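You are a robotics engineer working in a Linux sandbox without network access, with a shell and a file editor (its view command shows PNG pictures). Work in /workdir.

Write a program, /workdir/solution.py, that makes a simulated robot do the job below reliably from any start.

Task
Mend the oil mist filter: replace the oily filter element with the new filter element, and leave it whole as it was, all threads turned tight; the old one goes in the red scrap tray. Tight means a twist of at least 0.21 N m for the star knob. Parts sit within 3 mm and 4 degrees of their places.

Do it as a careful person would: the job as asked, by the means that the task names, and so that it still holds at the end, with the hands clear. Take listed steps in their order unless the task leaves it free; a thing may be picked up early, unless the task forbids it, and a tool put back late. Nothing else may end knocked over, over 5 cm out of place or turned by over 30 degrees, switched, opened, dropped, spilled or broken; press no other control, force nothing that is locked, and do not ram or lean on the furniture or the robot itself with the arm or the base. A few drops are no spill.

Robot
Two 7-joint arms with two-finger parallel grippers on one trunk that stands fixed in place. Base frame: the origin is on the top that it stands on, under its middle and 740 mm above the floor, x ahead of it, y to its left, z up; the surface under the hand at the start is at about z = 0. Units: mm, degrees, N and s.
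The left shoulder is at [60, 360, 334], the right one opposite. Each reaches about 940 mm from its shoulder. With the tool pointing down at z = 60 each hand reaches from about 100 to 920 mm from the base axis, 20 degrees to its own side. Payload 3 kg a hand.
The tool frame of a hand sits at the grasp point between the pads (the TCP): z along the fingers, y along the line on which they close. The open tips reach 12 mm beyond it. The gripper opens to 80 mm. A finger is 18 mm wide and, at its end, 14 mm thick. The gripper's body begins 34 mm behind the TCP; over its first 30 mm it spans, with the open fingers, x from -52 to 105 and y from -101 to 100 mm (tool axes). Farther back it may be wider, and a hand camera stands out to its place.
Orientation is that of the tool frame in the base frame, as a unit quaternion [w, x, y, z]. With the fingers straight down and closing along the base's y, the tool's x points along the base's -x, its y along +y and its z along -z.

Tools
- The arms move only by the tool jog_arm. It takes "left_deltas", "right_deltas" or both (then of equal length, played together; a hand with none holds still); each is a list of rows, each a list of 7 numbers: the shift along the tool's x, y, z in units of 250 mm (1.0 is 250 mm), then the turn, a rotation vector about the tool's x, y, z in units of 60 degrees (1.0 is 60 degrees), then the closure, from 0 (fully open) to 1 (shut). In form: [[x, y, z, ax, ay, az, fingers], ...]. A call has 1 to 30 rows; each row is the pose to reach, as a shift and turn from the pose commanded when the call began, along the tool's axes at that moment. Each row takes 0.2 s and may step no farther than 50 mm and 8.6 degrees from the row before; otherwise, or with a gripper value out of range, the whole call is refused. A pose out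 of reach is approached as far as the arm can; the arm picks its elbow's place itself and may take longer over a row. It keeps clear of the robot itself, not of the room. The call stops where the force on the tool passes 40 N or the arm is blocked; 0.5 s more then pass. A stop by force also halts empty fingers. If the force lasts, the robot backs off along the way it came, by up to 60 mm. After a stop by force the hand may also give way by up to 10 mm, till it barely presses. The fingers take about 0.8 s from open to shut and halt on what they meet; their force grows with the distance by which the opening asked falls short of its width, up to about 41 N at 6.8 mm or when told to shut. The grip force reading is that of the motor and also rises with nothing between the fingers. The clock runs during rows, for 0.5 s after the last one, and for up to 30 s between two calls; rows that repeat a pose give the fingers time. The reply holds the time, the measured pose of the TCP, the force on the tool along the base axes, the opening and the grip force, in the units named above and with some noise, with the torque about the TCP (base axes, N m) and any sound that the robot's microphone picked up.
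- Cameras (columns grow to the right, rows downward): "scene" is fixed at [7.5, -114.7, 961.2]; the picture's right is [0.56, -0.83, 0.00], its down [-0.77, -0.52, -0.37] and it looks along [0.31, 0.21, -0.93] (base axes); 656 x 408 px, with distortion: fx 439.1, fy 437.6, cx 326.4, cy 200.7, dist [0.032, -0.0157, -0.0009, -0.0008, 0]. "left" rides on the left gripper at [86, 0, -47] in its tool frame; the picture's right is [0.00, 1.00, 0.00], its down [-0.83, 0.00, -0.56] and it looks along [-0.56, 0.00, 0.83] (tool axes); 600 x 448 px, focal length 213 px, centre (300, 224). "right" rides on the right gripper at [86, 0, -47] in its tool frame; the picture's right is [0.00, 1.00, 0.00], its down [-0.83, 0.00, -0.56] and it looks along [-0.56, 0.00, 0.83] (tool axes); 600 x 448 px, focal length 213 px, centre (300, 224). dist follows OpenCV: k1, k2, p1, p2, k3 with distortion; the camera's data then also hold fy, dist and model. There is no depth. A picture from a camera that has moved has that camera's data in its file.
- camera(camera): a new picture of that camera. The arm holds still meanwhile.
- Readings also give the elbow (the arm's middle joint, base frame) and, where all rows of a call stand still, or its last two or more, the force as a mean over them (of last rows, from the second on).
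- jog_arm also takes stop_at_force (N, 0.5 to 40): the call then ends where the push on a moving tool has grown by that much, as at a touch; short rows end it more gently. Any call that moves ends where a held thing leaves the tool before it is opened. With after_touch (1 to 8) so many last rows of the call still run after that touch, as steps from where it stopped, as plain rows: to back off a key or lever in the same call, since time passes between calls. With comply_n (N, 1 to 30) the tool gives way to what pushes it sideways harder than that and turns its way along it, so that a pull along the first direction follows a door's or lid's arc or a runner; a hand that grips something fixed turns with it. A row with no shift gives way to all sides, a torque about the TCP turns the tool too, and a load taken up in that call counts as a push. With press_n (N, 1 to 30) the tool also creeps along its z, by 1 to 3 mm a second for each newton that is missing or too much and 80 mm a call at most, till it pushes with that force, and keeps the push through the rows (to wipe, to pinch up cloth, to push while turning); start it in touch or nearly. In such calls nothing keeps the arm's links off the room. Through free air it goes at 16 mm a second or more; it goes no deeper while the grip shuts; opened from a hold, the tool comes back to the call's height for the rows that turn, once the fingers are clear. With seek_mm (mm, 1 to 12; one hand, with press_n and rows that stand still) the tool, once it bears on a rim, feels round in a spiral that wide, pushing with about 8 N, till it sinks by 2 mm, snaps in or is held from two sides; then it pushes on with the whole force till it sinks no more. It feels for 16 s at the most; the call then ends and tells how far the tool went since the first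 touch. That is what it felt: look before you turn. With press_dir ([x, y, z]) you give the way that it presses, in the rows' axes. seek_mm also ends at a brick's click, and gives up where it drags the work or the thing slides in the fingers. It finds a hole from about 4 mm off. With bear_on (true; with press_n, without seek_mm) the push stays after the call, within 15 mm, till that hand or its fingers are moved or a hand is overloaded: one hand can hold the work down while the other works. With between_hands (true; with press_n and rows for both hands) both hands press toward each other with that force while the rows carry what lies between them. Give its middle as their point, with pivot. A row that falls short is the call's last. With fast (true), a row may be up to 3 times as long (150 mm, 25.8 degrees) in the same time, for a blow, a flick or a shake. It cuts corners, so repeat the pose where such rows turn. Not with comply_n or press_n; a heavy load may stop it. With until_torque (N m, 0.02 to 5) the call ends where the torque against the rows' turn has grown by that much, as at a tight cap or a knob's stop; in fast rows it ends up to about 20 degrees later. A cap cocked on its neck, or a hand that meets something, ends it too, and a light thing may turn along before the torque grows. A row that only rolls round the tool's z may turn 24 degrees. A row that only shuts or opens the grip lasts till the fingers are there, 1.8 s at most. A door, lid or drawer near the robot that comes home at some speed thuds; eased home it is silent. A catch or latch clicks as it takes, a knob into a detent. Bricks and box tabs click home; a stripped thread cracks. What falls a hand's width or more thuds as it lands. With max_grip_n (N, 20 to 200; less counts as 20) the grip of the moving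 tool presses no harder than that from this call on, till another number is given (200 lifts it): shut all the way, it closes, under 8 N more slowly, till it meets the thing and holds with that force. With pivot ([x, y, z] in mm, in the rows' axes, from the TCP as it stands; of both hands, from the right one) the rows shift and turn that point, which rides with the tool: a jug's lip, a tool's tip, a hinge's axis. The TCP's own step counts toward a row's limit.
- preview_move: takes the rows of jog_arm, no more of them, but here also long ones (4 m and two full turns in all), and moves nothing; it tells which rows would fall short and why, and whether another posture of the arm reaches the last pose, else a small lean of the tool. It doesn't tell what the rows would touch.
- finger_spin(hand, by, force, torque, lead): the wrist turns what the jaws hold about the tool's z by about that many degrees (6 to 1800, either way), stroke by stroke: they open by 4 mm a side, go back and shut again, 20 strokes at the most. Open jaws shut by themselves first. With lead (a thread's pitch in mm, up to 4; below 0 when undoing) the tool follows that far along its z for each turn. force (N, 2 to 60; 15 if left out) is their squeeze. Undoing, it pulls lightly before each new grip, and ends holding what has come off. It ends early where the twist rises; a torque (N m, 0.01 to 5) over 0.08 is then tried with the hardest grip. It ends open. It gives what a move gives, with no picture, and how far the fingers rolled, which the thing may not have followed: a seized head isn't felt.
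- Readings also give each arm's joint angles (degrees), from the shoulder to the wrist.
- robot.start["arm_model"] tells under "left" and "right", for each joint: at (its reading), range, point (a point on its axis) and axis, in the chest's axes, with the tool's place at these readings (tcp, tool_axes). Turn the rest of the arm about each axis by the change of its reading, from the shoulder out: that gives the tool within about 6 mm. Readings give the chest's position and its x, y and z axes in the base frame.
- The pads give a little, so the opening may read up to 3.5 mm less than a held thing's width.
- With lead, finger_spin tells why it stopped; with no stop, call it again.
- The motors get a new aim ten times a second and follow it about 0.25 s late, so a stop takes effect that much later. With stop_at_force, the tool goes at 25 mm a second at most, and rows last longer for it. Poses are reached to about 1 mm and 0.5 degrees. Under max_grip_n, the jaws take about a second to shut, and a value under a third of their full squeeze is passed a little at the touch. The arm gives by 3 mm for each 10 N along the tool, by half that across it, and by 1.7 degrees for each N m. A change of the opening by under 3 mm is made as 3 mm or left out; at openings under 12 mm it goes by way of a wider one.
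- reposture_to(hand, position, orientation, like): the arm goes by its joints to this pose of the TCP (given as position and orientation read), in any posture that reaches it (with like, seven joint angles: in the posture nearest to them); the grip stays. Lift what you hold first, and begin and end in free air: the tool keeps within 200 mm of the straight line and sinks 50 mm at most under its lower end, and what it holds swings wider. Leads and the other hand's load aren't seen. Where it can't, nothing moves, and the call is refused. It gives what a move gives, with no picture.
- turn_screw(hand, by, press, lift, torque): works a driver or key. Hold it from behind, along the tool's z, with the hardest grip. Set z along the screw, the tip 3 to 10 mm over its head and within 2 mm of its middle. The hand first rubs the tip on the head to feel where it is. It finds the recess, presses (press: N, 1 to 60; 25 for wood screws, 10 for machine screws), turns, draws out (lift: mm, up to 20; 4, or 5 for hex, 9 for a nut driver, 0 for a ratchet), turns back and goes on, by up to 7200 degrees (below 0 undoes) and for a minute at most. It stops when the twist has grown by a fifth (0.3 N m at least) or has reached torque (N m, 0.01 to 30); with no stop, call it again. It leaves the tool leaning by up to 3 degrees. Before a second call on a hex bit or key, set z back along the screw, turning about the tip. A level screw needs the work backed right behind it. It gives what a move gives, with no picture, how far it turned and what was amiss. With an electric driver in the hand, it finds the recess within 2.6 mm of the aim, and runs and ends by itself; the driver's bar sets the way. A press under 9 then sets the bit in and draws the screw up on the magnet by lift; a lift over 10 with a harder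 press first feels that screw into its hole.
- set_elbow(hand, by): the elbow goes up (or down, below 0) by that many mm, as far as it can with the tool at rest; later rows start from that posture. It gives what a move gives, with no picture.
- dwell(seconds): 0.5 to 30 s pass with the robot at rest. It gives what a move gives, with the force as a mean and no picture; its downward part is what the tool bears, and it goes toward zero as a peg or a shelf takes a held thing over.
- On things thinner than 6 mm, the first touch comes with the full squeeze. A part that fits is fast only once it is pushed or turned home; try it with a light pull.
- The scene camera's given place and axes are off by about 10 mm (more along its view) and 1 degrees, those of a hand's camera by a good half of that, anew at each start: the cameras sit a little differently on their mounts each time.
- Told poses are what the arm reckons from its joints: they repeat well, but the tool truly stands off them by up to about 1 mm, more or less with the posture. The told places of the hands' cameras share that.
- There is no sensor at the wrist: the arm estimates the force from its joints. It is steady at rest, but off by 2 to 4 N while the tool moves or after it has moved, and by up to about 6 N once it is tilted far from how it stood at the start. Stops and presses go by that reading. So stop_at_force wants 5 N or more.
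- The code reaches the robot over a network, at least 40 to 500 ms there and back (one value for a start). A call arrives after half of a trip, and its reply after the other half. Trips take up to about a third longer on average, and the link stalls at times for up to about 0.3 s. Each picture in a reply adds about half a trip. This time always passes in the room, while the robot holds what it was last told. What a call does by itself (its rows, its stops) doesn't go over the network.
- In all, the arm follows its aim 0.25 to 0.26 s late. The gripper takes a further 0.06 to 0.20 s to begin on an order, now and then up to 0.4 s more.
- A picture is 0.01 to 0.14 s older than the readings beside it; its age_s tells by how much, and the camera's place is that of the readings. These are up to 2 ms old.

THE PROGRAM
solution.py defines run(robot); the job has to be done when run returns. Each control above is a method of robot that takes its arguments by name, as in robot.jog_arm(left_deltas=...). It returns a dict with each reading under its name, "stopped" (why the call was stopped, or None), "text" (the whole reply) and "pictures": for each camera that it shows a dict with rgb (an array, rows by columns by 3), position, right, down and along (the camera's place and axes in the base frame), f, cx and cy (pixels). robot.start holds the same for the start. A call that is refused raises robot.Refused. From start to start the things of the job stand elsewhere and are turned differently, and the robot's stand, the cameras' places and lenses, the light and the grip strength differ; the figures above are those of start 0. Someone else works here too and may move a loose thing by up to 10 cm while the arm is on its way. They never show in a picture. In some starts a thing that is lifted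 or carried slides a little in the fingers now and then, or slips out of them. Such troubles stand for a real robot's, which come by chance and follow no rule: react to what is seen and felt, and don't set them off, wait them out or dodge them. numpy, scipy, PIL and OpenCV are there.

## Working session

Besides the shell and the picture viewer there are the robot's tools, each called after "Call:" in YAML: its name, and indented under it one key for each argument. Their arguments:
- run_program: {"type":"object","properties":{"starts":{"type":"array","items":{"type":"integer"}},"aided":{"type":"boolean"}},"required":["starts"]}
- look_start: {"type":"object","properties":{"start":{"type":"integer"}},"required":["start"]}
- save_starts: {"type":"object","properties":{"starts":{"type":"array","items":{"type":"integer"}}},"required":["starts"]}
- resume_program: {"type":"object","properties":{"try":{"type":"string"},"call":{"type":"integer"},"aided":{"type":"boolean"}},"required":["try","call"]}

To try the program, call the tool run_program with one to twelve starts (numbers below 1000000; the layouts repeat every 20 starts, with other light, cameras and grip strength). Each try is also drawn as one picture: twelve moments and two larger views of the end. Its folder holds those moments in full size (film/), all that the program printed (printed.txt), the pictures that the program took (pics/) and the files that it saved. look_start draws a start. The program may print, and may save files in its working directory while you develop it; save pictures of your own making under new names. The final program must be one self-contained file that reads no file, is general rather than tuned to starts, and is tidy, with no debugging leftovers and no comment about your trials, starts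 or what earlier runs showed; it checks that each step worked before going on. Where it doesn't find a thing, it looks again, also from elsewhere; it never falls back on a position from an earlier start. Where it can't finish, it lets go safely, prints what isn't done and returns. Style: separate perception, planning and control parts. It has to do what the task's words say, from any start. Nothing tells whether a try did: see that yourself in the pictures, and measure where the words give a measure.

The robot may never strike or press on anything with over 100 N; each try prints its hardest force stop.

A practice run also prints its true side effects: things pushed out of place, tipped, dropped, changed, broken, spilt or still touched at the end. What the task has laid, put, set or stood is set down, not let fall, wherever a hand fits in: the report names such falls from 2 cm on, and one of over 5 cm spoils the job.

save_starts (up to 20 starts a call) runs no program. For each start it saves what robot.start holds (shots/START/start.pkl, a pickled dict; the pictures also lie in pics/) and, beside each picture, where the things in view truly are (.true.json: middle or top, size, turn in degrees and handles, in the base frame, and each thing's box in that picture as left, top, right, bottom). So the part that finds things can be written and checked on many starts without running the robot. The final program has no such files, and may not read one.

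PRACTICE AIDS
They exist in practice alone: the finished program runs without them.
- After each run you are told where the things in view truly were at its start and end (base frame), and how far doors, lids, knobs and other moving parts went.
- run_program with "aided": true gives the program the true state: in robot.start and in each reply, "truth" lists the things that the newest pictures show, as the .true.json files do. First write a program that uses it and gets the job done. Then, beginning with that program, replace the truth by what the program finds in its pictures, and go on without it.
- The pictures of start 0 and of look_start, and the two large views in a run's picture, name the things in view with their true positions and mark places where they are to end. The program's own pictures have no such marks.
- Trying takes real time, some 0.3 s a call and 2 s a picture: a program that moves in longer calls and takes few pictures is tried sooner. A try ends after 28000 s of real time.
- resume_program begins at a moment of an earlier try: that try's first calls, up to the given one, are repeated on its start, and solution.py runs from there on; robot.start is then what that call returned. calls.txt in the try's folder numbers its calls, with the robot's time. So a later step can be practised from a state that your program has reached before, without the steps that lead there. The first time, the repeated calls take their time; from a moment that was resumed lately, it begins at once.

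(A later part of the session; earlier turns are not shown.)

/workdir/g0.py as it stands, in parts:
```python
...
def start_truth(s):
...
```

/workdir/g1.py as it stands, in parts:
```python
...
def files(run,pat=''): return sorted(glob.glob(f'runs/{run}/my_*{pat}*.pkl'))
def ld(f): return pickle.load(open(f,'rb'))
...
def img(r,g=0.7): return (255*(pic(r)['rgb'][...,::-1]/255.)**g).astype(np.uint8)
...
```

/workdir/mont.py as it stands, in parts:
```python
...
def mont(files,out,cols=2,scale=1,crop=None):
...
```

```bash
cd /workdir && cat eng.py && cat src/hand.py
```

```text
import numpy as np, cv2
from scipy.spatial.transform import Rotation
from scipy import ndimage

def rotation(vector):
    return Rotation.from_rotvec(vector, degrees=True).as_matrix()

def frame(position=(0, 0, 0), axes=np.eye(3)):
    matrix = np.eye(4)
    matrix[:3, :3], matrix[:3, 3] = axes, position
    return matrix

def moved(pose, points):
    return np.asarray(points, float) @ pose[:3, :3].T + pose[:3, 3]

def cylinder(radius, low, high):
    angle = np.linspace(0, 2 * np.pi, 60, endpoint=False)
    ring = radius * np.c_[np.cos(angle), np.sin(angle)]
    return np.vstack([np.c_[ring, np.full(60, z)] for z in (low, high)])

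def box(xs, ys, zs):
    return np.array([(x, y, z) for x in xs for y in ys for z in zs], float)

TOLD_MOUNT = frame((85.7, 0, -47.7), np.array([[0, 1, 0], [-0.8261, 0, -0.5635], [-0.5635, 0, 0.8261]]).T)

def gripper_solids(opening):
    half = opening / 2
    fingers = [np.vstack([box((-11, 11), (s * (half - 1), s * (half + 15)), (-12, 13)),
                          box((-13, 13), (s * (half + 2), s * (half + 27)), (-36, -30))]) for s in (-1, 1)]
    return fingers + [box((-35, 35), (-100, 100), (-45, -33))]

class View:
    def __init__(self, picture, opening):
        axes = np.array([picture["right"], picture["down"], picture["along"]]).T
        self.told = frame(picture["position"], Rotation.from_matrix(axes).as_matrix())
        self.tool = self.told @ np.linalg.inv(TOLD_MOUNT)
        self.focal, self.centre = picture["f"], np.array([picture["cx"], picture["cy"]])
        self.opening = opening
        self.rgb = picture["rgb"]
        smooth = cv2.GaussianBlur(self.rgb.astype(np.float32), (0, 0), 0.9)
        red, green, blue = np.moveaxis(np.log(smooth + 4), -1, 0)
        self.green, self.blue = green - (red + blue) / 2, blue - red
        root = np.sqrt(smooth + 10)
        r, g, b = np.moveaxis(root, -1, 0)
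        self.bands = np.dstack([(r + g + b) / 3, 2.5 * (g - (r + b) / 2), 1.0 * (b - r)])

    def project(self, points, mount):
        local = moved(np.linalg.inv(self.told @ mount), points)
        return self.centre + self.focal * local[..., :2] / np.maximum(local[..., 2:], 5)

def sample(image, pixels):
    flat = pixels.reshape(-1, pixels.shape[-2], 2).astype(np.float32)
    values = cv2.remap(image, flat[..., 0], flat[..., 1], cv2.INTER_LINEAR, borderMode=cv2.BORDER_REPLICATE)
    return values.reshape(pixels.shape[:-1] + image.shape[2:])

def covered(pixels, corners, margin):
    hull = cv2.convexHull(corners.astype(np.float32))[:, 0]
    side = np.roll(hull, -1, 0) - hull
    normal = np.c_[side[:, 1], -side[:, 0]] / (np.linalg.norm(side, axis=1, keepdims=True) + 1e-9)
    return (pixels @ normal.T - (hull * normal).sum(1)).max(-1) < margin

class Outline:
    def __init__(self, view, corners, weights, covers, spacing=2.5):
        covers = list(covers)
        rows, start = [], 0
        for index, (pixels, weight) in enumerate(zip(corners, weights)):
            if weight:
                first = cv2.convexHull(pixels.astype(np.float32), returnPoints=False).ravel()
                second = np.roll(first, -1)
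                side = pixels[second] - pixels[first]
                length = np.linalg.norm(side, axis=1) + 1e-9
                ends = np.cumsum(length)
                along = np.arange(spacing / 2, ends[-1], max(spacing, ends[-1] / 300))
                k = np.searchsorted(ends, along)
                share = 1 - (ends[k] - along) / length[k]
                at = pixels[first[k]] + share[:, None] * side[k]
                seen = np.all((at > 8) & (at < 2 * view.centre - 8), axis=1)
                for cover in covers:
                    seen &= ~covered(at, cover, 2.0)
                rows.append(np.c_[first[k] + start, second[k] + start, share, side[k, 1] / length[k], -side[k, 0] / length[k],
                                  np.full(len(k), weight), np.full(len(k), index)][seen])
            covers.append(pixels)
            start += len(pixels)
        rows = np.vstack(rows)
        self.view, self.first, self.second = view, rows[:, 0].astype(int), rows[:, 1].astype(int)
        self.share, self.normal, self.weight, self.index = rows[:, 2:3], rows[:, 3:5], rows[:, 5], rows[:, 6].astype(int)

    def pixels(self, corners):
        corners = np.vstack(corners)
        return corners[self.first] * (1 - self.share) + corners[self.second] * self.share

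    def contrast(self, pixels):
        """pixels (..., n, 2)"""
        tangent = self.normal[:, ::-1] * (1, -1)
        step = sum(sample(self.view.bands, pixels + 0.7 * self.normal + t * tangent) -
                   sample(self.view.bands, pixels - 0.7 * self.normal + t * tangent) for t in (-1.2, 0, 1.2)) / 3
        return np.linalg.norm(step, axis=-1)

    def best_shift(self, pixels, reach):
        steps = np.arange(-reach, reach + 0.1, 1.0)
        shifts = np.stack(np.meshgrid(steps, steps), -1).reshape(-1, 2)
        score = np.minimum(self.contrast(pixels + shifts[:, None]), 0.5) @ self.weight
        score = ndimage.gaussian_filter(score.reshape(len(steps), -1), 1.0)
        return shifts[score.argmax()]

    def edges(self, pixels, reach):
        steps = np.arange(-reach - 0.5, reach + 0.6, 0.5)
        profile = self.contrast(pixels + steps[:, None, None] * self.normal)
        before, peak, after = profile[:-2], profile[1:-1], profile[2:]
        score = np.where((peak >= before) & (peak > after), peak, 0) * np.exp(-0.5 * (steps[1:-1, None] / reach) ** 2)
        best = score.argmax(0), np.arange(len(pixels))
        fine = 0.25 * (after[best] - before[best]) / np.maximum(2 * peak[best] - before[best] - after[best], 1e-6)
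        offset = steps[1:-1][best[0]] + np.clip(fine, -0.25, 0.25)
        trust = np.clip((np.where(score[best] > 0, peak[best], 0) - 0.10) / 0.2, 0, 1)
        return pixels + offset[:, None] * self.normal, trust

def fit_edges(draw, start, spread, reaches=(4, 3, 2, 2, 1.5), shift=0, debug=None):
    """draw(x) -> list of (view, corners, weights, covers)"""
    start, spread = np.array(start, float), np.array(spread, float)
    x = start.copy()
    for turn, reach in enumerate(reaches):
        outlines, targets, trusts = [], [], []
        for view, corners, weights, covers in draw(x):
            outline = Outline(view, corners, weights, covers)
            pixels = outline.pixels(corners)
            if shift and turn == 0:
                pixels = pixels + outline.best_shift(pixels, shift)
            target, trust = outline.edges(pixels, reach)
            outlines.append(outline); targets.append(target); trusts.append(trust)
        target, trust = np.vstack(targets), np.concatenate(trusts)
        normal = np.vstack([o.normal for o in outlines])
        weight = np.concatenate([o.weight for o in outlines])

        def misses(x):
            pixels = np.vstack([o.pixels(d[1]) for o, d in zip(outlines, draw(x))])
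            return ((target - pixels) * normal).sum(1)

        miss = misses(x)
        slope = np.stack([(miss - misses(x + d)) / 0.02 for d in 0.02 * np.eye(len(x))], 1)
        step = np.zeros(len(x))
        for scale in reach * np.array([4, 1, 0.5, 0.3, 0.3, 0.3]):
            w = weight * trust / (1 + ((miss - slope @ step) / scale) ** 2)
            information = slope.T @ (slope * w[:, None]) + np.diag(spread ** -2.0)
            step = np.linalg.solve(information, slope.T @ (w * miss) + (start - x) / spread ** 2)
        x = x + step
    left = miss - slope @ step
    support = (weight * trust * (abs(left) < 1.0)).sum() / weight.sum()
    if debug is not None:
        debug.update(outlines=outlines, target=target, trust=trust, left=left, sigma=np.sqrt(np.diag(np.linalg.inv(information))))
    return x, support

def mount_of(x):
    return frame(x[:3], rotation(x[3:6]))

def drawn(view, mount, pose, solids):
    covers = [view.project(moved(view.tool, s), mount) for s in gripper_solids(view.opening)]
    return view, [view.project(moved(pose, s), mount) for s, _ in solids], [w for _, w in solids], covers
class Slipped(Exception):
    """The held part has left the fingers."""


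class Failure(Exception):
    """A step could not be done."""


class Hand:
    """One arm, moved to absolute stances (x, y, z, yaw, pitch)."""

    def __init__(self, robot, name):
        self.robot, self.name, self.reading = robot, name, robot.start
        self.side = SIDES[name]
        self.closure = 1 - min(self.opening, 80) / 80
        self.aim, self.rests = self.pose, 1
        yaw = np.degrees(np.arctan2(-self.aim[0, 1], self.aim[1, 1]))
        self.stance = np.array([*self.aim[:3, 3], yaw, 0.0])
        self.holding = None

    @property
    def pose(self):
        w, x, y, z = self.reading[self.name + "_orientation"]
        return frame(self.position, Rotation.from_quat([x, y, z, w]).as_matrix())

    @property
    def position(self):
        return np.array(self.reading[self.name + "_position"], float)

    @property
    def opening(self):
        return self.reading[self.name + "_width"]

    def _jog(self, rows, goal, **options):
        """Plays rows that end at the stance goal; tells whether they ran to their end."""
        rows = [[float(value) for value in (*row[:3] / 250, *row[3:] / 60, self.closure)] for row in rows]
        self.reading = self.robot.jog_arm(**{self.name + "_deltas": rows}, **options)
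        whole = not self.reading["stopped"] and "out of reach" not in self.reading["text"]
        if whole and "press_n" not in options:
            self.stance, self.aim = goal, tool_pose(goal)
        else:
            self.stance, self.aim, self.rests = stance_of(self.pose, self.stance[3], goal[3]), self.pose, 1
        if self.holding and self.opening < 0.6 * self.holding.width:
            self.holding = None
            raise Slipped
        return whole

    def follow(self, stances, **options):
        """Moves through the stances, one a row; tells whether the last was reached."""
        stances = np.array(stances, float)
        while len(stances):
            turned = np.abs(stances[:, 3:] - self.stance[3:]).sum(1)
            count = min(30, np.argmax(np.append(turned, 999) > 170))
            poses = np.linalg.inv(self.aim) @ tool_pose(stances[:count])
            turns = Rotation.from_matrix(poses[:, :3, :3]).as_rotvec(degrees=True)
            if not self._jog(np.c_[poses[:, :3, 3], turns], stances[count - 1], **options):
                return False
            stances = stances[count:]
        return True

    def glide(self, goal, step=25, **options):
        """Moves straight to a stance and rests there."""
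        path = line(self.stance, goal, step)
        return self.follow([*path, path[-1]], **options)

    def shift(self, x=0, y=0, z=0, **options):
        return self.glide(self.stance + (x, y, z, 0, 0), **options)

    def roll(self, by, rise=0, step=20, **options):
        """Turns the upright tool about the vertical, to the left if by is above 0."""
        share = np.linspace(0, 1, int(np.ceil(abs(by) / step)) + 1)[1:, None]
        return self._jog(share * (0, 0, -rise, 0, 0, -by), self.stance + (0, 0, rise, by, 0), **options)

    def fingers(self, opening):
        self.closure = float(np.clip(1 - opening / 80, 0, 1))
        self._jog(np.zeros((2, 6)), self.stance)
```

```bash
cd /workdir && cat e4.py
```

```text
import numpy as np, cv2, pickle
from scipy.spatial.transform import Rotation
from scipy import ndimage
from collections import namedtuple
np.set_printoptions(precision=1,suppress=True,linewidth=200)
SIDES={'right':1,'left':-1}
def frame(position=(0, 0, 0), axes=np.eye(3)):
    matrix = np.eye(4)
    matrix[:3, :3], matrix[:3, 3] = axes, position
    return matrix
def tool_pose(stance):
    stance=np.asarray(stance,float)
    pose=np.zeros(stance.shape[:-1]+(4,4));pose[...,3,3]=1;pose[...,:3,3]=stance[...,:3]
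    pose[...,:3,:3]=Rotation.from_euler('ZY',stance[...,3:]+(0,180),degrees=True).as_matrix()
    return pose
def stance_of(pose,a,b):
    yaw=np.degrees(np.arctan2(-pose[0,1],pose[1,1]));mid=(a+b)/2
    yaw=mid+(yaw-mid+180)%360-180
    ahead=np.array([np.cos(np.radians(yaw)),np.sin(np.radians(yaw)),0])
    return np.array([*pose[:3,3],yaw,np.degrees(np.arctan2(-pose[:3,2]@ahead,-pose[2,2]))])
def line(a,b,step):
    d=np.asarray(b,float)-a
    n=max(1,int(np.ceil(max(np.linalg.norm(d[:3])/step,np.linalg.norm(d[3:])/7.5))))
    return np.linspace(a,b,n+1)[1:]
#HAND
P=namedtuple('P','name h r seat grip width')
PART=dict(knob=P('star knob',26,18,109,19,31.5),dome=P('filter dome',76,29,34,66,57.5),disc=P('pressure disc',20,22,85,21,17),old=P('oily filter element',56,22,34,56,43),new=P('new filter element',56,22,34,56,43))
NAME={**{k:p.name for k,p in PART.items()},'tray':'red scrap tray','leaf':'filter leaflet'}
GX,GY=np.meshgrid(np.arange(-60,700,5.),np.arange(-550,550,5.),indexing='ij')
def local(c,yaw):
    s,k=np.sin(np.radians(yaw)),np.cos(np.radians(yaw));dx,dy=GX-c[0],GY-c[1]
    return dx*k+dy*s,-dx*s+dy*k
def clear(h,xy,z,yaws):
    out=np.full(yaws.shape,1e3)
    for xs,ys,dz in (((-20,20),(-60,60),-14),((-35,52),(-101,101),34),((-105,-35),(-30,30),45)):
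        d=ndimage.distance_transform_edt(h<max(z+dz-8,1))*5
        Pp=np.array([(x,y) for x in np.linspace(*xs,5) for y in np.linspace(*ys,9)])
        s,k=np.sin(np.radians(yaws))[...,None],np.cos(np.radians(yaws))[...,None]
        X=xy[:,0,None,None]+k*Pp[:,0]-s*Pp[:,1];Y=xy[:,1,None,None]+s*Pp[:,0]+k*Pp[:,1]
        out=np.minimum(out,ndimage.map_coordinates(d,[(X+60)/5,(Y+550)/5],order=0,mode='nearest').min(-1))
    return out
TW=np.arange(-75,166,15.)
def base(h): return np.array([60,-360*h.side])
def az(h,xy): d=np.asarray(xy)[...,:2]-base(h);return np.degrees(np.arctan2(d[...,1],d[...,0]))
def rad(h,xy): return np.linalg.norm(np.asarray(xy)[...,:2]-base(h),axis=-1)
class Job:
    def __init__(s,robot):
        s.robot=robot;s.hands=[Hand(robot,n) for n in SIDES];s.t={};s.parked={};s.h=None;s.ref=None;s.k=None;s.n=0
    def look(s,n):
        h=s.h;r=dict(s.robot.camera(camera=h.name));r['arm']=h.reading;r['hand']=h.name;s.n+=1
        pickle.dump(r,open(f'my_{s.n:03d}_{n}.pkl','wb'))
        for t in r['truth']:
            for k,nm in NAME.items():
                if t['name']==nm and 'centre' in t:
                    if k in s.t and (k=='tray' or k in s.parked) and np.linalg.norm(np.subtract(t['centre'][:2],s.parked.get(k,s.t[k]['centre'][:2])))>5: print('MOVED',k,s.t[k]['centre'],t['centre'],n,end='; ')
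                    s.t[k]=t
                    if k in s.parked: s.parked[k]=np.array(t['centre'][:2])
        if h.holding:
            t=s.t[s.k];o=h.pose[:3,:3].T@(np.array(t['centre'])-h.position)
            if s.ref is not None and (np.linalg.norm(o-s.ref[0])>1.7 or abs(t['tilt']-s.ref[1])>1): print('SLID',n,o-s.ref[0],'tilt',t['tilt'],'w',h.opening,end='; ')
            s.ref=o,t['tilt']
    def heights(s,skip=None):
        h=np.zeros(GX.shape)
        def put(m,z): np.maximum(h,m*z,out=h)
        put(np.hypot(GX,GY)<70,600);put(np.hypot(GX-60,abs(GY)-360)<110,600)
        put((abs(GX-s.c[0])<50)&(abs(GY-s.c[1])<70),40);put(np.hypot(GX-s.c[0],GY-s.c[1])<34,135)
        put(GY<s.c[1]-400,100)
        t=s.t['tray'];u,v=local(t['centre'],t['yaw']);put((abs(u)<65)&(abs(v)<55),28 if skip=='tray' else 65)
        t=s.t['leaf'];u,v=local(t['centre'],t['yaw']+90)
        put((abs(v)<215)&(u>-100),np.clip(20+2*(u+100),0,270))
        for k,p in s.parked.items():
            if k!=skip: put(np.hypot(GX-p[0],GY-p[1])<PART[k].r,PART[k].h)
        return h
    def choose(s,xy,z,hm,bonus=0):
        h=s.h;yaws=az(h,xy)[:,None]+h.side*TW
        c=clear(hm,xy,z,yaws);sc=np.minimum(c,35)+np.reshape(bonus,(-1,1))-0.02*abs(TW)
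        for q in np.argsort(-sc.ravel())[:25]:
            i,j=np.unravel_index(q,sc.shape)
            st=np.array([[*s.c,200,yaws[i,j],0],[*xy[i],200,yaws[i,j],0],[*xy[i],z,yaws[i,j],0]])
            if abs(yaws[i,j]-h.stance[3])>175: st=np.vstack([(h.stance+st[0])/2,st])
            po=np.linalg.inv(h.aim)@tool_pose(st)
            rows=[[*(p[:3,3]/250),0,0,-(y-h.stance[3])/60,0] for p,y in zip(po,st[:,3])]
            if 'short' not in s.robot.preview_move(**{h.name+'_deltas':[[float(x) for x in r] for r in rows]})['text']: break
        else: print('NOYAW',end='; ')
        if c[i,j]<12: print('TIGHT',xy[i],c[i,j].round(),end='; ')
        return xy[i],yaws[i,j]
    def spot(s,k):
        hm=s.heights();xy=np.array([(x,y) for x in np.arange(110,520,15.) for y in np.arange(-330,330,15.)])
        d=ndimage.distance_transform_edt(hm<1)*5
        free=ndimage.map_coordinates(d,[(xy[:,0]+60)/5,(xy[:,1]+550)/5],order=1)-PART[k].r
        ok=(free>25)&(rad(s.h,xy)>320)&(np.hypot(xy[:,0]-60,abs(xy[:,1])-360)>250);xy,free=xy[ok],free[ok]
        return s.choose(xy,PART[k].grip,hm,0.5*np.minimum(free,55)-0.04*np.linalg.norm(xy-s.c,axis=1))
    def must(s,ok):
        if not ok: raise Failure(s.h.reading['text'].split('\n')[-3:])
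    def go(s,xy,z,yaw):
        h=s.h;top=max(z,h.stance[2],165)
        if h.stance[2]<top: s.must(h.shift(z=top-h.stance[2]))
        if np.linalg.norm(h.stance[:2]-xy[:2])>30 or abs(yaw-h.stance[3])>20:
            if np.linalg.norm(h.stance[:2]-s.c)>5: s.must(h.glide([*s.c,top,h.stance[3],0]))
            if abs(yaw-h.stance[3])>5: s.must(h.roll(yaw-h.stance[3]))
        s.must(h.glide([*xy[:2],top,yaw,0]))
        if z<top: s.must(h.glide([*xy[:2],z,yaw,0]))
        x,y,zz,w=Rotation.from_matrix(h.aim[:3,:3]).as_quat()
        if h.rests:
            h.reading=s.robot.reposture_to(hand=h.name,position=h.stance[:3].tolist(),orientation=[float(v) for v in (w,x,y,zz)],like=h.reading[h.name+'_joint angles']);h.rests=0
    def park(s,h):
        if h.stance[2]<300: s.must(h.shift(z=300-h.stance[2]))
        s.must(h.glide([400,-200*h.side,430,0,0],35));s.must(h.glide([346,-525*h.side,430,0,0],35))
    def use(s,xy):
        h=s.h if rad(s.h,xy)>315 and rad(s.h,s.c)>315 else max(s.hands,key=lambda h:min(rad(h,xy),rad(h,s.c)))
        if h is not s.h:
            s.go(s.c,300,az(s.h,s.c));s.park(s.h);s.h=h;s.must(h.glide([400,-200*h.side,430,0,0],35));s.must(h.glide([*s.c,300,az(h,s.c),0],35));print('->',h.name,end='; ')
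            if h.name not in s.cal: s.calib()
    def calib(s):
        h=s.h;s.cal.append(h.name);s.go(s.c,240,az(h,s.c)-h.side*70);s.look('c0');s.go(s.c,165,az(h,s.c)+h.side*170)
        for i in range(4):
            if i: h.roll(-80*h.side);h.shift()
            s.look(f'c{i+1}')
    def lower(s,z):
        s.h.glide([*s.h.stance[:2],z,*s.h.stance[3:]],4,stop_at_force=7);return s.h.position[2]
    def grab(s,k,z):
        h=s.h;s.must(h.glide([*h.stance[:2],z+PART[k].grip,*h.stance[3:]],10));h.fingers(0);s.k=k;s.ref=None;s.parked.pop(k,0)
        if abs(h.opening-PART[k].width)>3: raise Failure(f'grab {k} {h.opening}')
        h.holding=PART[k];s.look(k+'_grip')
        s.must(h.glide([*h.stance[:2],135+PART[k].grip,*h.stance[3:]],12));s.look(k+'_lift')
    def release(s):
        s.h.holding=None;s.h.fingers(80)
    def setdown(s,k,xy,yaw,floor=0):
        h=s.h;s.go(xy,h.stance[2],yaw);t0=s.t['tray']['centre'];s.look(k+'_over')
        if k=='old' and t0!=s.t['tray']['centre']: return s.scrap()
        g=s.ref[0][2]+PART[k].h/2
        s.must(h.glide([*xy,floor+g+14,yaw,0],20));s.lower(floor+g-8);s.look(k+'_down');s.release();s.go(xy,165,yaw);s.parked[k]=np.array(xy);s.look(k+'_left')
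    def scrap(s):
        t=s.t['tray'];c,sn=np.cos(np.radians(t['yaw'])),np.sin(np.radians(t['yaw']))
        o=np.array([(u,v) for u in (-24,-12,0,12,24) for v in (-14,0,14)])
        s.setdown('old',*s.choose(t['centre'][:2]+o@[[c,sn],[-sn,c]],60,s.heights('tray'),-0.2*np.linalg.norm(o,axis=1)),4)
    def pick(s,k):
        for _ in range(3):
            p=s.parked[k];s.go(s.c,165,s.h.stance[3]);s.use(p);_,yaw=s.choose(p[None],PART[k].grip,s.heights(k));s.go(p,165,yaw);s.look(k+'_hov')
            if np.linalg.norm(s.parked[k]-p)>3: continue
            s.must(s.h.glide([*p,PART[k].grip+45,yaw,0]));s.look(k+'_near')
            if np.linalg.norm(s.parked[k]-p)<3: return s.grab(k,0)
    def fit(s,k):
        h=s.h;s.go(s.c,max(165,h.stance[2]),az(h,s.c));s.look(k+'_rod')
        o=h.pose[:3,:3]@s.ref[0];g=s.ref[0][2]+PART[k].h/2
        if np.linalg.norm(o[:2])<1.3:o*=0
        for i,d in enumerate([(0,0)]+[(1.5*np.cos(a),1.5*np.sin(a)) for a in np.arange(6)*np.pi/3]):
            h.glide([*(s.c-o[:2]+d),min(125+g,h.stance[2]+8),h.stance[3],0],10);z=s.lower(PART[k].seat+g-4)-g-PART[k].seat
            if z<(7.9 if k=='knob' else 2.5): break
        else: raise Failure(f'fit {k} {z}')
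        if i: print(k,'tries',i+1,end='; ')
        s.look(k+'_in')
        if k!='knob': s.release();s.go(s.c,165,h.stance[3]);s.look(k+'_on')
    def guarded(s,k,step):
        for _ in range(4):
            try: return step()
            except Slipped:
                h=s.h;print('SLIP',k,'at',h.position.round(),'after',s.n,h.reading['text'].split('\n')[-1][:60] if 'left the' not in h.reading['text'].split('\n')[-1] else '',end=' ');s.robot.dwell(seconds=3);h.fingers(80)
                for i,tw in enumerate((-60,60,170)): s.go(s.c,260,az(h,s.c)+h.side*tw);s.look(f'{k}_lost{i}')
                t=s.t[k];c=np.array(t['centre']);print('LANDED',c-[*s.c,0],'tilt',t['tilt'],end='; ')
                if t['tilt']>3: raise Failure('fallen')
                if np.linalg.norm(c[:2]-s.c)>5: s.parked[k]=c[:2]
                elif k=='knob': raise Failure('on rod')
    def take(s,k):
        if k in s.parked: return s.pick(k)
        s.go(s.c,165,az(s.h,s.c));s.look(k+'_top');s.grab(k,PART[k].seat)
    def unscrew(s):
        h=s.h;s.go(s.c,165,az(h,s.c)+45*h.side-120);h.glide([*s.c,128,h.stance[3],0],10)
        for k in range(14):
            h.fingers(0);h.roll(240,240/360);z0=h.position[2];h.shift(z=3,step=1.5)
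            if h.position[2]-z0>2.2: break
            h.shift(z=-3);h.fingers(50);h.roll(-240)
        s.k='knob';h.holding=PART['knob'];s.look('knob_free');h.glide([*s.c,165,h.stance[3],0],10);s.look('knob_lift')
    def run(s):
        s.h=s.hands[0];s.cal=[];s.park(s.hands[1])
        for i,y in enumerate((-180,20,200)): s.h.glide([330,y,420,0,25],35);s.look(f's{i}')
        s.c=np.array(s.t['dome']['centre'][:2]);s.parked['new']=np.array(s.t['new']['centre'][:2])
        s.h.glide([*s.c,300,0,0]);s.calib()
        first=[1]
        def off(k):
            if k=='old': s.use(s.t['tray']['centre'])
            if k in s.parked and k!='old': return
            if k=='knob' and first: first.pop();s.unscrew()
            else: s.take(k)
            s.scrap() if k=='old' else s.setdown(k,*s.spot(k))
        for k in ('knob','dome','disc','old'): s.guarded(k,lambda:off(k))
        for k in ('new','disc','dome','knob'): s.guarded(k,lambda:(s.take(k),s.fit(k)))
        print('OK');s.release();s.go(s.c,200,s.h.stance[3])
def run(robot):
    try: Job(robot).run()
    except Failure as e: print('FAIL',e)
```

```bash
cd /workdir && cat g0.py g1.py mont.py t1.py t2.py t3.py t4.py; cat e2.py | sed -n '/def screw/,/def run/p'; ls runs; ls runs/021_start20 runs/020_start3
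```

```text
from lib0 import *
def load(run,n): return pickle.load(open(f'runs/{run}/my_{n}.pkl','rb'))
def proj(pic,P):
    A=np.array([pic['right'],pic['down'],pic['along']]);c=(P-pic['position'])@A.T
    return np.stack([pic['cx']+pic['f']*c[...,0]/c[...,2],pic['cy']+pic['f']*c[...,1]/c[...,2]],-1)
def ortho(pic,x0,x1,y0,y1,z,res):
    X,Y=np.meshgrid(np.arange(x1,x0,-res),np.arange(y1,y0,-res),indexing='ij')
    uv=proj(pic,np.stack([X,Y,X*0+z],-1)).astype(np.float32)
    return cv2.remap(pic['rgb'][...,::-1].copy(),uv[...,0],uv[...,1],cv2.INTER_CUBIC)
RUNS={0:'008_start0',1:'008_start1',**{s:f'009_start{s}' for s in (2,3,4,5,6,7,8,13,14,16,18,19)}}
def T(r,n):
    for t in truth(r):
        if t['name']==n: return t
def start_truth(s):
    out={}
    for cam in ('scene','left','right'):
        for t in json.load(open(f'shots/{s%20}/pics/000_{cam}.true.json'))['things']: out[t['name']]=t
    if s in RUNS:
        for n in ('s0','s1','s2'):
            for t in truth(load(RUNS[s],n)): out.setdefault(t['name'],t)
    if 'red scrap tray' not in out and 'tray' in out: out['red scrap tray']=dict(centre=out['tray']['top'],yaw=out['tray']['yaw'])
    return out
from g0 import *
from mont import *
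import glob,os
def files(run,pat=''): return sorted(glob.glob(f'runs/{run}/my_*{pat}*.pkl'))
def ld(f): return pickle.load(open(f,'rb'))
def pic(r): return r['pictures'][r['hand']]
def img(r,g=0.7): return (255*(pic(r)['rgb'][...,::-1]/255.)**g).astype(np.uint8)
def info(f,only=''):
    r=ld(f);a=r['arm'];h=r['hand'];print(os.path.basename(f),h,a['time_s'],a[h+'_position'],a[h+'_width'],a[h+'_ft_force'],a[h+'_joint angles'],[l[:150] for l in a['text'].split('\n') if not l.startswith(('left_','right_','chest','time_s','left joints','right joints'))])
    if only: show(r,only)
    return r
import cv2,numpy as np,sys
def mont(files,out,cols=2,scale=1,crop=None):
    ims=[]
    for f in files:
        im=cv2.imread(f) if isinstance(f,str) else f
        if crop: im=im[crop[1]:crop[3],crop[0]:crop[2]]
        if scale!=1: im=cv2.resize(im,None,fx=scale,fy=scale,interpolation=cv2.INTER_CUBIC)
        ims.append(im)
    h=max(i.shape[0] for i in ims);w=max(i.shape[1] for i in ims)
    rows=(len(ims)+cols-1)//cols
    M=np.zeros((rows*h,cols*w,3),np.uint8)
    for k,i in enumerate(ims): M[k//cols*h:k//cols*h+i.shape[0],k%cols*w:k%cols*w+i.shape[1]]=i
    cv2.imwrite(out,M)
from g0 import *
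from eng import *
from mont import *
import sys,time
D0=dict(px=46.5,py=65,ph=7,lx0=-47,lx1=-36,ly=42,lr=29,lz0=107,br=35,bz=39)
def filt(d,knob=True):
    return ([(cylinder(17.5,121,135),0),(cylinder(8,110,121),0)] if knob else [])+[(cylinder(d['lr'],d['lz0'],110),1),(cylinder(28.5,39,107),0),(cylinder(d['br'],d['bz']-1,d['bz']),0),(cylinder(d['br'],7,d['bz']),0),(box((-13,13),(-57,57),(10,33)),0),
      (box((d['lx0'],d['lx1']),(-d['ly'],d['ly']),(d['ph'],)),1),(box((-d['px'],d['px']),(-d['py'],d['py']),(0,d['ph'])),1)]
def overlay(dbg,draw,x,crop=(180,60,420,320),sc=2):
    ims=[];k=0
    for o,d in zip(dbg['outlines'],draw(x)):
        im=(255*(o.view.rgb[crop[1]:crop[3],crop[0]:crop[2],::-1]/255.)**0.7).astype(np.uint8)
        im=cv2.resize(im,None,fx=sc,fy=sc,interpolation=cv2.INTER_CUBIC)
        for p in o.pixels(d[1]):
            ok=dbg['trust'][k]>0.3 and abs(dbg['left'][k])<1;k+=1
            q=((p-crop[:2]+0.5)*sc-0.5).round().astype(int)
            if 0<=q[0]<im.shape[1] and 0<=q[1]<im.shape[0]: im[q[1],q[0]]=(0,255,255) if ok else (0,0,255)
        ims.append(im)
    return ims
if __name__=='__main__':
  for s,run in RUNS.items():
    t0=time.time()
    tr=start_truth(s);c=np.array(tr['filter dome']['centre'])
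    views=[View(load(run,n)['pictures']['right'],80) for n in 's0 s1 s2 c0 c1 c2 c3 c4'.split()]
    S=filt(D0)
    use=views
    def draw(x): return [drawn(v,mount_of(x),frame((x[6],x[7],0),rotation((0,0,x[8]))),S) for v in use]
    dbg={}
    x,sup=fit_edges(draw,[0]*6+[c[0]+3,c[1]-3,0],[6]*3+[1]*3+[10,10,5],shift=16,reaches=(5,4,3,2,2,1.5),debug=dbg)
    keys=list(D0)
    def draw2(x):
        S=filt({k:D0[k]+v for k,v in zip(keys,x[9:])})
        return [drawn(v,mount_of(x),frame((x[6],x[7],0),rotation((0,0,x[8]))),S) for v in use]
    x2,sup2=fit_edges(draw2,list(x)+[0]*len(keys),[6]*3+[1]*3+[10,10,5]+[2]*len(keys),reaches=(3,3,2,2,1.5),debug=dbg)
    print(s,x2[:6],x2[6:9]-[c[0],c[1],0],round(sup,2),round(sup2,2),np.array([D0[k] for k in keys[:-2]])+x2[9:-2])
    if s in (0,2): cv2.imwrite(f'v/o{s}.png',np.hstack(overlay(dbg,draw2,x2)[3:7]))
  print(dbg['sigma'],time.time()-t0)
  mont(['v/o0.png','v/o2.png'],'v/a.png',1)
from g1 import *
from eng import *
from t1 import overlay
import time
R2=sorted(glob.glob('runs/019_*')+glob.glob('runs/020_*'));R2=[os.path.basename(r) for r in R2]
D0=dict(px=49,py=69,ph=8,lx0=-48.8,lx1=-36.8,ly=44.5,lr=29,lz0=106.5,br=35,bz=39,kr=16.5,kz=123)
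def filt(d,knob=True):
    return ([(cylinder(d['kr']+1,121,135),0),(cylinder(8,110,121),0)] if knob else [])+[(cylinder(d['lr'],d['lz0'],110),1),(cylinder(28.5,39,107),0),(cylinder(d['br'],7,d['bz']),0),(box((-13,13),(-57,57),(10,33)),0),
      (box((d['lx0'],d['lx1']),(-d['ly'],d['ly']),(d['ph'],)),1),(box((-d['px'],d['px']),(-d['py'],d['py']),(0,d['ph'])),1)]
if __name__=='__main__':
  A=[];CAL={}
  for run in R2:
    rs=[ld(f) for f in files(run,'_c[0-4]')];c=np.array(start_truth(int(run.split('start')[1]))['filter dome']['centre'])
    for hand in ('right','left'):
      use=[View(pic(r),80) for r in rs if r['hand']==hand]
      if not use: continue
      S=filt(D0,hand=='right')
      if hand=='left': continue
      def draw(x): return [drawn(v,mount_of(x),frame((x[6],x[7],0),rotation((0,0,x[8]))),S) for v in use]
      dbg={}
      x,sup=fit_edges(draw,[0]*6+[c[0]+3,c[1]-3,0],[6]*3+[1]*3+[10,10,5],shift=16,reaches=(5,4,3,2,2,1.5),debug=dbg)
      keys=list(D0)[:8]
      def draw2(x):
        S=filt({**D0,**{k:D0[k]+v for k,v in zip(keys,x[9:])}})
        return [drawn(v,mount_of(x),frame((x[6],x[7],0),rotation((0,0,x[8]))),S) for v in use]
      x2,sup2=fit_edges(draw2,list(x)+[0]*len(keys),[6]*3+[1]*3+[10,10,5]+[2]*len(keys),reaches=(3,3,2,2,1.5),debug=dbg)
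      d=np.array([D0[k] for k in keys])+x2[9:];A.append(d);CAL[run]=x
      print(run,x[:6],x[6:9]-[c[0],c[1],0],round(sup,2),round(sup2,2),(x2-np.r_[x,[0]*8])[:3],d)
  print(np.median(A,0),np.std(A,0),dbg['sigma']);pickle.dump(CAL,open('cal.pkl','wb'))
from t2 import *
CAL=pickle.load(open('cal.pkl','rb'))
def V(run,n,k=0):
    r=ld(files(run,n)[k]);return View(pic(r),r['arm'][r['hand']+'_width'])
A=[]
for run in R2:
    far=[V(run,n) for n in '_s0 _s1 _s2 _c0 _c1 _c2 _c3 _c4'.split()];top=V(run,'dome_top');grip=V(run,'dome_grip');free=V(run,'knob_free')
    keys=list(D0)[:8]
    def draw(x):
        d={**D0,**{k:D0[k]+v for k,v in zip(keys,x[11:])}};S=filt(d);m=mount_of(x);F=frame((x[6],x[7],0),rotation((0,0,x[8])))
        rod=[(cylinder(3.5,110,121),0)];S2=rod+filt(d,False)
        S3=[(s+[x[9],x[10],0] if i<3 else s,w*(3 if i==1 else 1)) for i,(s,w) in enumerate(S2)]
        S4=[(cylinder(18,130,147),0),(cylinder(9,110,131),0)]+S2
        return [drawn(v,m,F,S) for v in far]+[drawn(top,m,F,S2),drawn(grip,m,F,S3),drawn(free,m,F,S4)]
    dbg={}
    x,sup=fit_edges(draw,list(CAL[run])+[0]*10,[6]*3+[1]*3+[10,10,5,1,1]+[2]*8,reaches=(5,4,3,2,2,1.5),debug=dbg)
    d=np.array([D0[k] for k in keys])+x[11:];A.append(np.r_[x[:6],d])
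    print(run[4:],x[:6],(x[:9]-CAL[run])[[0,1,2,6,7]],x[9:11],round(sup,2),d)
    if run=='020_start10': o=overlay(dbg,draw,x,(180,60,420,420))
print(np.mean(A,0),np.std(A,0),dbg['sigma'],sep='\n')
mont(o[7:],'v/a.png',4)
from t2 import *
CAL=pickle.load(open('cal.pkl','rb'))
D0.update(px=49,py=69,ph=9,lx0=-48.5,lx1=-36.7,ly=44.4,lr=28.8,lz0=106)
def V(run,n,k=0):
    r=ld(files(run,n)[k]);v=View(pic(r),r['arm'][r['hand']+'_width']);v.r=r;return v
def cal(run):
    far=[V(run,n) for n in '_s0 _s1 _s2 _c0 _c1 _c2 _c3 _c4'.split()];top=V(run,'dome_top');grip=V(run,'dome_grip');free=V(run,'knob_free')
    S=filt(D0);S2=[(cylinder(3.5,110,121),0)]+filt(D0,False);S4=[(cylinder(18,130,147),0),(cylinder(9,110,131),0)]+S2
    def draw(x):
        m=mount_of(x);F=frame((x[6],x[7],0),rotation((0,0,x[8])))
        S3=[(s+[x[9],x[10],0] if i<3 else s,w*(3 if i==1 else 1)) for i,(s,w) in enumerate(S2)]
        return [drawn(v,m,F,S) for v in far]+[drawn(top,m,F,S2),drawn(grip,m,F,S3),drawn(free,m,F,S4)]
    return fit_edges(draw,list(CAL[run])+[0]*2,[6]*3+[1]*3+[10,10,5,.5,.5],reaches=(5,4,3,2,2,1.5))[0]
if not os.path.exists('cal2.pkl'): pickle.dump({r:cal(r) for r in R2},open('cal2.pkl','wb'))
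C2=pickle.load(open('cal2.pkl','rb'))
def head(r,r2,z0,z1,z2): return np.vstack([cylinder(r,z0,z1),cylinder(r2,z1,z2)])
M=dict(knob=(lambda d:[(head(d[0],d[1],d[2],d[3],26),1),(cylinder(d[4],0,12),1)],[15.8,14.5,12,24,7.5],'star knob',26),
 disc=(lambda d:[(cylinder(d[4],20,20),1),(cylinder(d[0],8,20),1),(cylinder(d[1],d[2],d[3]),1),(cylinder(9,0,5),0)],[9,22,5,8,3.3],'pressure disc',20),
 new=(lambda d:[(cylinder(d[3],56,56),1),(cylinder(d[0],d[1],56),1),(cylinder(d[2],3,53),1),(cylinder(d[0],0,3),1)],[22,53,21,10],'new filter element',56),
 dome=(lambda d:[(cylinder(d[0],d[1],76),1),(cylinder(d[2],0,72),1)],[29,72,29],'filter dome',76))
if __name__=='__main__':
  I=[]
  for k,(mod,d0,name,H) in M.items():
    A=[]
    for run in R2:
        try: vs=[V(run,k+n,-1) for n in ('_hov','_near','_grip','_lift')]
        except IndexError: continue
        if vs[0].r['hand']!='right' or run in('020_start10','020_start13') and k in('dome','disc'): continue
        m=mount_of(C2[run]);c=np.array(T(vs[1].r,name)['centre'])
        def draw(x):
            S=mod(x[4:]);g=frame((x[2],x[3],0))
            return [drawn(v,m,p,S) for v,p in zip(vs,[frame((x[0],x[1],0))]*2+[g,vs[3].tool@np.linalg.inv(vs[2].tool)@g])]
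        dbg={};x,sup=fit_edges(draw,[*c[:2],*c[:2],*d0],[2]*4+[1.5]*len(d0),reaches=(4,3,3,2,2,1.5),debug=dbg);A.append([*(x[:2]-c[:2]),*x[4:],sup])
        if run=='020_start17': I+=overlay(dbg,draw,x,(210,140,390,380))
    print(k,len(A),np.mean(A,0),np.std(A,0))
  mont(I,'v/a.png',4)
    def screw(s):
        a=s.a;s.held=None
        a.fingers(50);a.turn(215-s.yaw);s.w.stage='screw'
        for k in range(14):
            a.fingers(0)
            r=a.turn(-240,dz=-240/360,until_torque=0.3)
            if r['stopped']: print('tight',k,a.pose()[0][2].round(1),end='; ');break
            a.fingers(50);a.turn(240)
        a.fingers(80);a.rel([0,0,50],step=10);s.look('end');print(s.w.t['knob']['foot_top_z'])
def run(robot):
002_start0
003_start0
004_start0
005_start0
006_start0
007_start0
008_start0
008_start1
009_start13
009_start14
009_start16
009_start18
009_start19
009_start2
009_start3
009_start4
009_start5
009_start6
009_start7
009_start8
010_start0
011_start18
012_start6
013_start0
013_start2
013_start7
014_start7
015_start7
016_start7
017_start7
018_start5
019_start1
019_start18
019_start5
019_start6
020_start10
020_start11
020_start12
020_start13
020_start14
020_start15
020_start16
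020_start17
020_start3
020_start4
020_start8
020_start9
021_start20
021_start22
021_start23
021_start24
021_start27
021_start29
021_start31
021_start35
runs/020_start3:
calls.txt
film
film.png
my_001_s0.pkl
my_002_s1.pkl
my_003_s2.pkl
my_004_c0.pkl
my_005_c1.pkl
my_006_c2.pkl
my_007_c3.pkl
my_008_c4.pkl
my_009_knob_free.pkl
my_010_knob_lift.pkl
my_011_knob_over.pkl
my_012_knob_down.pkl
my_013_knob_left.pkl
my_014_dome_top.pkl
my_015_dome_grip.pkl
my_016_dome_lift.pkl
my_017_dome_over.pkl
my_018_dome_down.pkl
my_019_dome_left.pkl
my_020_disc_top.pkl
my_021_disc_grip.pkl
my_022_disc_lift.pkl
my_023_disc_over.pkl
my_024_disc_down.pkl
my_025_disc_left.pkl
my_026_c0.pkl
my_027_c1.pkl
my_028_c2.pkl
my_029_c3.pkl
my_030_c4.pkl
my_031_old_top.pkl
my_032_old_grip.pkl
my_033_old_lift.pkl
my_034_old_over.pkl
my_035_old_down.pkl
my_036_old_left.pkl
my_037_new_hov.pkl
my_038_new_near.pkl
my_039_new_grip.pkl
my_040_new_lift.pkl
my_041_new_rod.pkl
my_042_new_in.pkl
my_043_new_on.pkl
my_044_disc_hov.pkl
my_045_disc_near.pkl
my_046_disc_grip.pkl
my_047_disc_lift.pkl
my_048_disc_rod.pkl
my_049_disc_in.pkl
my_050_disc_on.pkl
my_051_dome_hov.pkl
my_052_dome_near.pkl
my_053_dome_grip.pkl
my_054_dome_lift.pkl
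my_055_dome_rod.pkl
my_056_dome_in.pkl
my_057_dome_on.pkl
my_058_knob_hov.pkl
my_059_knob_near.pkl
my_060_knob_grip.pkl
my_061_knob_lift.pkl
my_062_knob_rod.pkl
my_063_knob_in.pkl
pics
printed.txt
solution.py

runs/021_start20:
calls.txt
film
film.png
my_001_s0.pkl
my_002_s1.pkl
my_003_s2.pkl
my_004_c0.pkl
my_005_c1.pkl
my_006_c2.pkl
my_007_c3.pkl
my_008_c4.pkl
my_009_knob_free.pkl
my_010_knob_lift.pkl
my_011_knob_far0.pkl
my_012_knob_far1.pkl
my_013_knob_far2.pkl
my_014_knob_far3.pkl
my_015_knob_close0.pkl
my_016_knob_close1.pkl
my_017_dome_top.pkl
my_018_dome_grip.pkl
my_019_dome_lift.pkl
my_020_dome_far0.pkl
my_021_dome_far1.pkl
my_022_dome_far2.pkl
my_023_dome_far3.pkl
my_024_dome_close0.pkl
my_025_dome_close1.pkl
my_026_disc_top.pkl
my_027_disc_grip.pkl
my_028_disc_lift.pkl
my_029_disc_far0.pkl
my_030_disc_far1.pkl
my_031_disc_far2.pkl
my_032_disc_far3.pkl
my_033_disc_close0.pkl
my_034_disc_close1.pkl
my_035_old_top.pkl
my_036_old_grip.pkl
my_037_old_lift.pkl
my_038_old_far0.pkl
my_039_old_far1.pkl
my_040_old_far2.pkl
my_041_old_far3.pkl
my_042_old_close0.pkl
my_043_old_close1.pkl
my_044_new_hov.pkl
my_045_new_near.pkl
my_046_new_grip.pkl
my_047_new_lift.pkl
my_048_new_far0.pkl
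my_049_new_far1.pkl
my_050_new_far2.pkl
my_051_new_far3.pkl
my_052_new_close0.pkl
my_053_new_close1.pkl
pics
printed.txt
solution.py
```

```bash
cd /workdir && cat e5.py; python - <<'E'
from g0 import *
import json
for s in (0,5):
    t=start_truth(s)
    print(t if s==0 else '')
E
```

```text
def run(robot):
    s=Job(robot);rng=np.random.default_rng(int(robot.start['right_position'][0]*100))
    s.h=s.hands[0];s.cal=[];s.park(s.hands[1]);h=s.h
    for i,y in enumerate((-180,20,200)): h.glide([330,y,420,0,25],35);s.look(f's{i}')
    s.c=np.array(s.t['dome']['centre'][:2]);s.parked['new']=np.array(s.t['new']['centre'][:2])
    h.glide([*s.c,300,0,0]);s.go(s.c,240,az(h,s.c)-70);s.look('c0');s.go(s.c,165,az(h,s.c)+170);s.go(s.c,130,az(h,s.c)+170)
    for i in range(4):
        if i: h.roll(-80);h.shift()
        s.look(f'c{i+1}')
    h.shift(z=40)
    for k in ('knob','dome','disc','old','new'):
      try:
        try:
            if k=='knob': s.unscrew()
            elif k=='new':
                if s.t[k]['tilt']>2 or rad(h,s.parked[k])<315: continue
                s.pick(k)
            else: s.take(k)
            while True:
                p=s.c+rng.uniform(-1,1,2)*(15 if k=='knob' and rng.random()<.6 else 130)
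                if rad(h,p)>340 and p[0]>180 and p[0]<s.c[0]+80 and (k=='knob' or np.linalg.norm(p-s.c)>70): break
            yaw=az(h,p)+90;s.go(p,h.stance[2],yaw)
            h.glide([*p,h.stance[2],yaw,rng.uniform(25,55)*(k!='knob' or rng.random()<.4)])
            s.release()
        except Slipped: h.fingers(80)
        robot.dwell(seconds=4);h.glide([*h.stance[:2],h.stance[2]+20,h.stance[3],0])
        for i,tw in enumerate((-70,10,90,170)): s.go(s.c,280,az(h,s.c)+tw);s.look(f'{k}_far{i}')
        t=s.t[k];c=np.array(t['centre']);print(k,c-[*s.c,0],'tilt',t['tilt'],end='; ')
        p=c[:2]+rng.normal(0,4,2);d=rad(h,p)
        if d<330: p=base(h)+(p-base(h))*330/d
        p[0]=np.clip(p[0],170,s.c[0]+120);p[1]=min(p[1],230)
        for i,tw in enumerate((100,10)): s.go(p,170,az(h,p)+tw);s.look(f'{k}_close{i}')
      except Failure as e: print('FAIL',k,str(e)[:50]);return
{'new filter element': {'name': 'new filter element', 'centre': [329.0, 192.0, 28.0], 'size': [44.0, 44.0, 56.0], 'yaw': 135.0, 'tilt': 0, 'foot_top_z': [0.0, 56.0], 'box': [496, 14, 566, 60]}, 'filter dome': {'name': 'filter dome', 'centre': [260.0, 0.0, 72.0], 'size': [58.0, 58.0, 76.0], 'yaw': -90.0, 'tilt': 0, 'foot_top_z': [34.0, 110.0]}, 'star knob': {'name': 'star knob', 'centre': [260.0, 0.0, 122.0], 'size': [33.0, 33.0, 26.0], 'yaw': -90.0, 'tilt': 0, 'foot_top_z': [109.0, 135.0]}, 'oily filter element': {'name': 'oily filter element', 'centre': [260.0, 0.0, 62.0], 'size': [44.0, 44.0, 56.0], 'yaw': -90.0, 'tilt': 0, 'foot_top_z': [34.0, 90.0]}, 'tray': {'name': 'tray', 'top': [291.0, -182.0, 4.0], 'size': [124.0, 104.0], 'yaw': -116.0}, 'filter leaflet': {'name': 'filter leaflet', 'centre': [529.0, -18.0, 133.0], 'size': [420.0, 193.0, 265.0], 'yaw': -100.0, 'tilt': 0, 'foot_top_z': [0.0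, 265.0], 'box': [218, 95, 548, 303]}, 'red scrap tray': {'name': 'red scrap tray', 'centre': [291.0, -182.0, 14.0], 'size': [130.0, 110.0, 28.0], 'yaw': -116.0, 'tilt': 0, 'foot_top_z': [0.0, 28.0], 'box': [214, 0, 324, 72]}}
```

```bash
cd /workdir && python - <<'E'
from g1 import *
I=[]
for run in ('020_start3','020_start9','019_start18'):
    for n in ('s0','s1','s2'):
        I.append(img(ld(files(run,'_'+n)[0])))
mont(I,'v/a.png',3,0.9)
rows=[]
for s in range(20):
    t=start_truth(s)
    c=np.array(t['filter dome']['centre'][:2])
    def f(n):
        if n not in t: return None
        return np.r_[np.array(t[n]['centre'][:2])-c,t[n]['yaw']]
    print(s,c,f('new filter element'),f('red scrap tray'),f('filter leaflet'),[k for k in t if k not in ('new filter element','filter dome','star knob','oily filter element','tray','filter leaflet','red scrap tray','pressure disc')])
E
```

```text
0 [260.   0.] [ 69. 192. 135.] [  31. -182. -116.] [ 269.  -18. -100.] []
1 [ 260. -100.] [-63. 222.  12.] [  -6. -182.  -95.] [ 254.  133. -103.] ['yellow sensor']
2 [310.  50.] [ 95.  76. -73.] [  75. -188.  -68.] [307.  90. -88.] []
3 [260.   0.] [  47.  195. -139.] [  36. -231. -109.] [275.  60. -99.] ['yellow sensor', 'adapter flange', 'sensor stand']
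4 [310.   0.] [ -29.  253. -144.] [ -21. -189. -127.] [297. -47. -92.] []
5 [ 310. -100.] [-139.  -22. -160.] [ -58. -198.  -80.] [305. -25. -93.] ['yellow sensor', 'adapter flange', 'vent stopper', 'sensor stand', 'centring ring']
6 [260. 100.] [-96.  95. -46.] [-111. -149.  -62.] [264. -41. -96.] []
7 [310.  50.] [ 111.   83. -171.] [  -4. -191. -106.] [300.  14. -94.] []
8 [260. -50.] [ 92. 130.  -5.] [ -20. -204. -106.] [283. -47. -77.] ['yellow sensor']
9 [310. 100.] [-132.   12.   49.] [ -85. -161.  -96.] [ 271.  -21. -103.] []
10 [310.  50.] [  1. 156.  84.] [ -37. -232.  -71.] [214. 109. -93.] []
11 [310.  50.] None [  44. -214. -116.] [294.  58. -87.] ['yellow sensor']
12 [310.   0.] [-31. 225. 133.] None [ 271.  -80. -103.] []
13 [260. 100.] [-108.   16.    7.] [  12. -239.  -85.] [ 223. -138.  -93.] []
14 [260. -50.] [-130.  117.  -55.] [ -64. -195.  -81.] [193.   5. -93.] ['yellow sensor']
15 [310. 100.] [ 32. 166. -14.] None [ 226. -112.  -72.] []
16 [310. -50.] [ 142.  235. -118.] [ -90. -136.  -58.] [215. -67. -77.] ['yellow sensor', 'adapter flange', 'sensor stand', 'vent stopper']
17 [310.  50.] [ -70.   93. -111.] [ -80. -175.  -92.] [ 241. -133.  -93.] ['yellow sensor']
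18 [210. -50.] [ 20. 132. 135.] [-138. -111.  -89.] [263.  68. -81.] ['yellow sensor']
19 [310.  50.] [-90. 108.  49.] [-129. -143.  -68.] [242. 103. -71.] []
```

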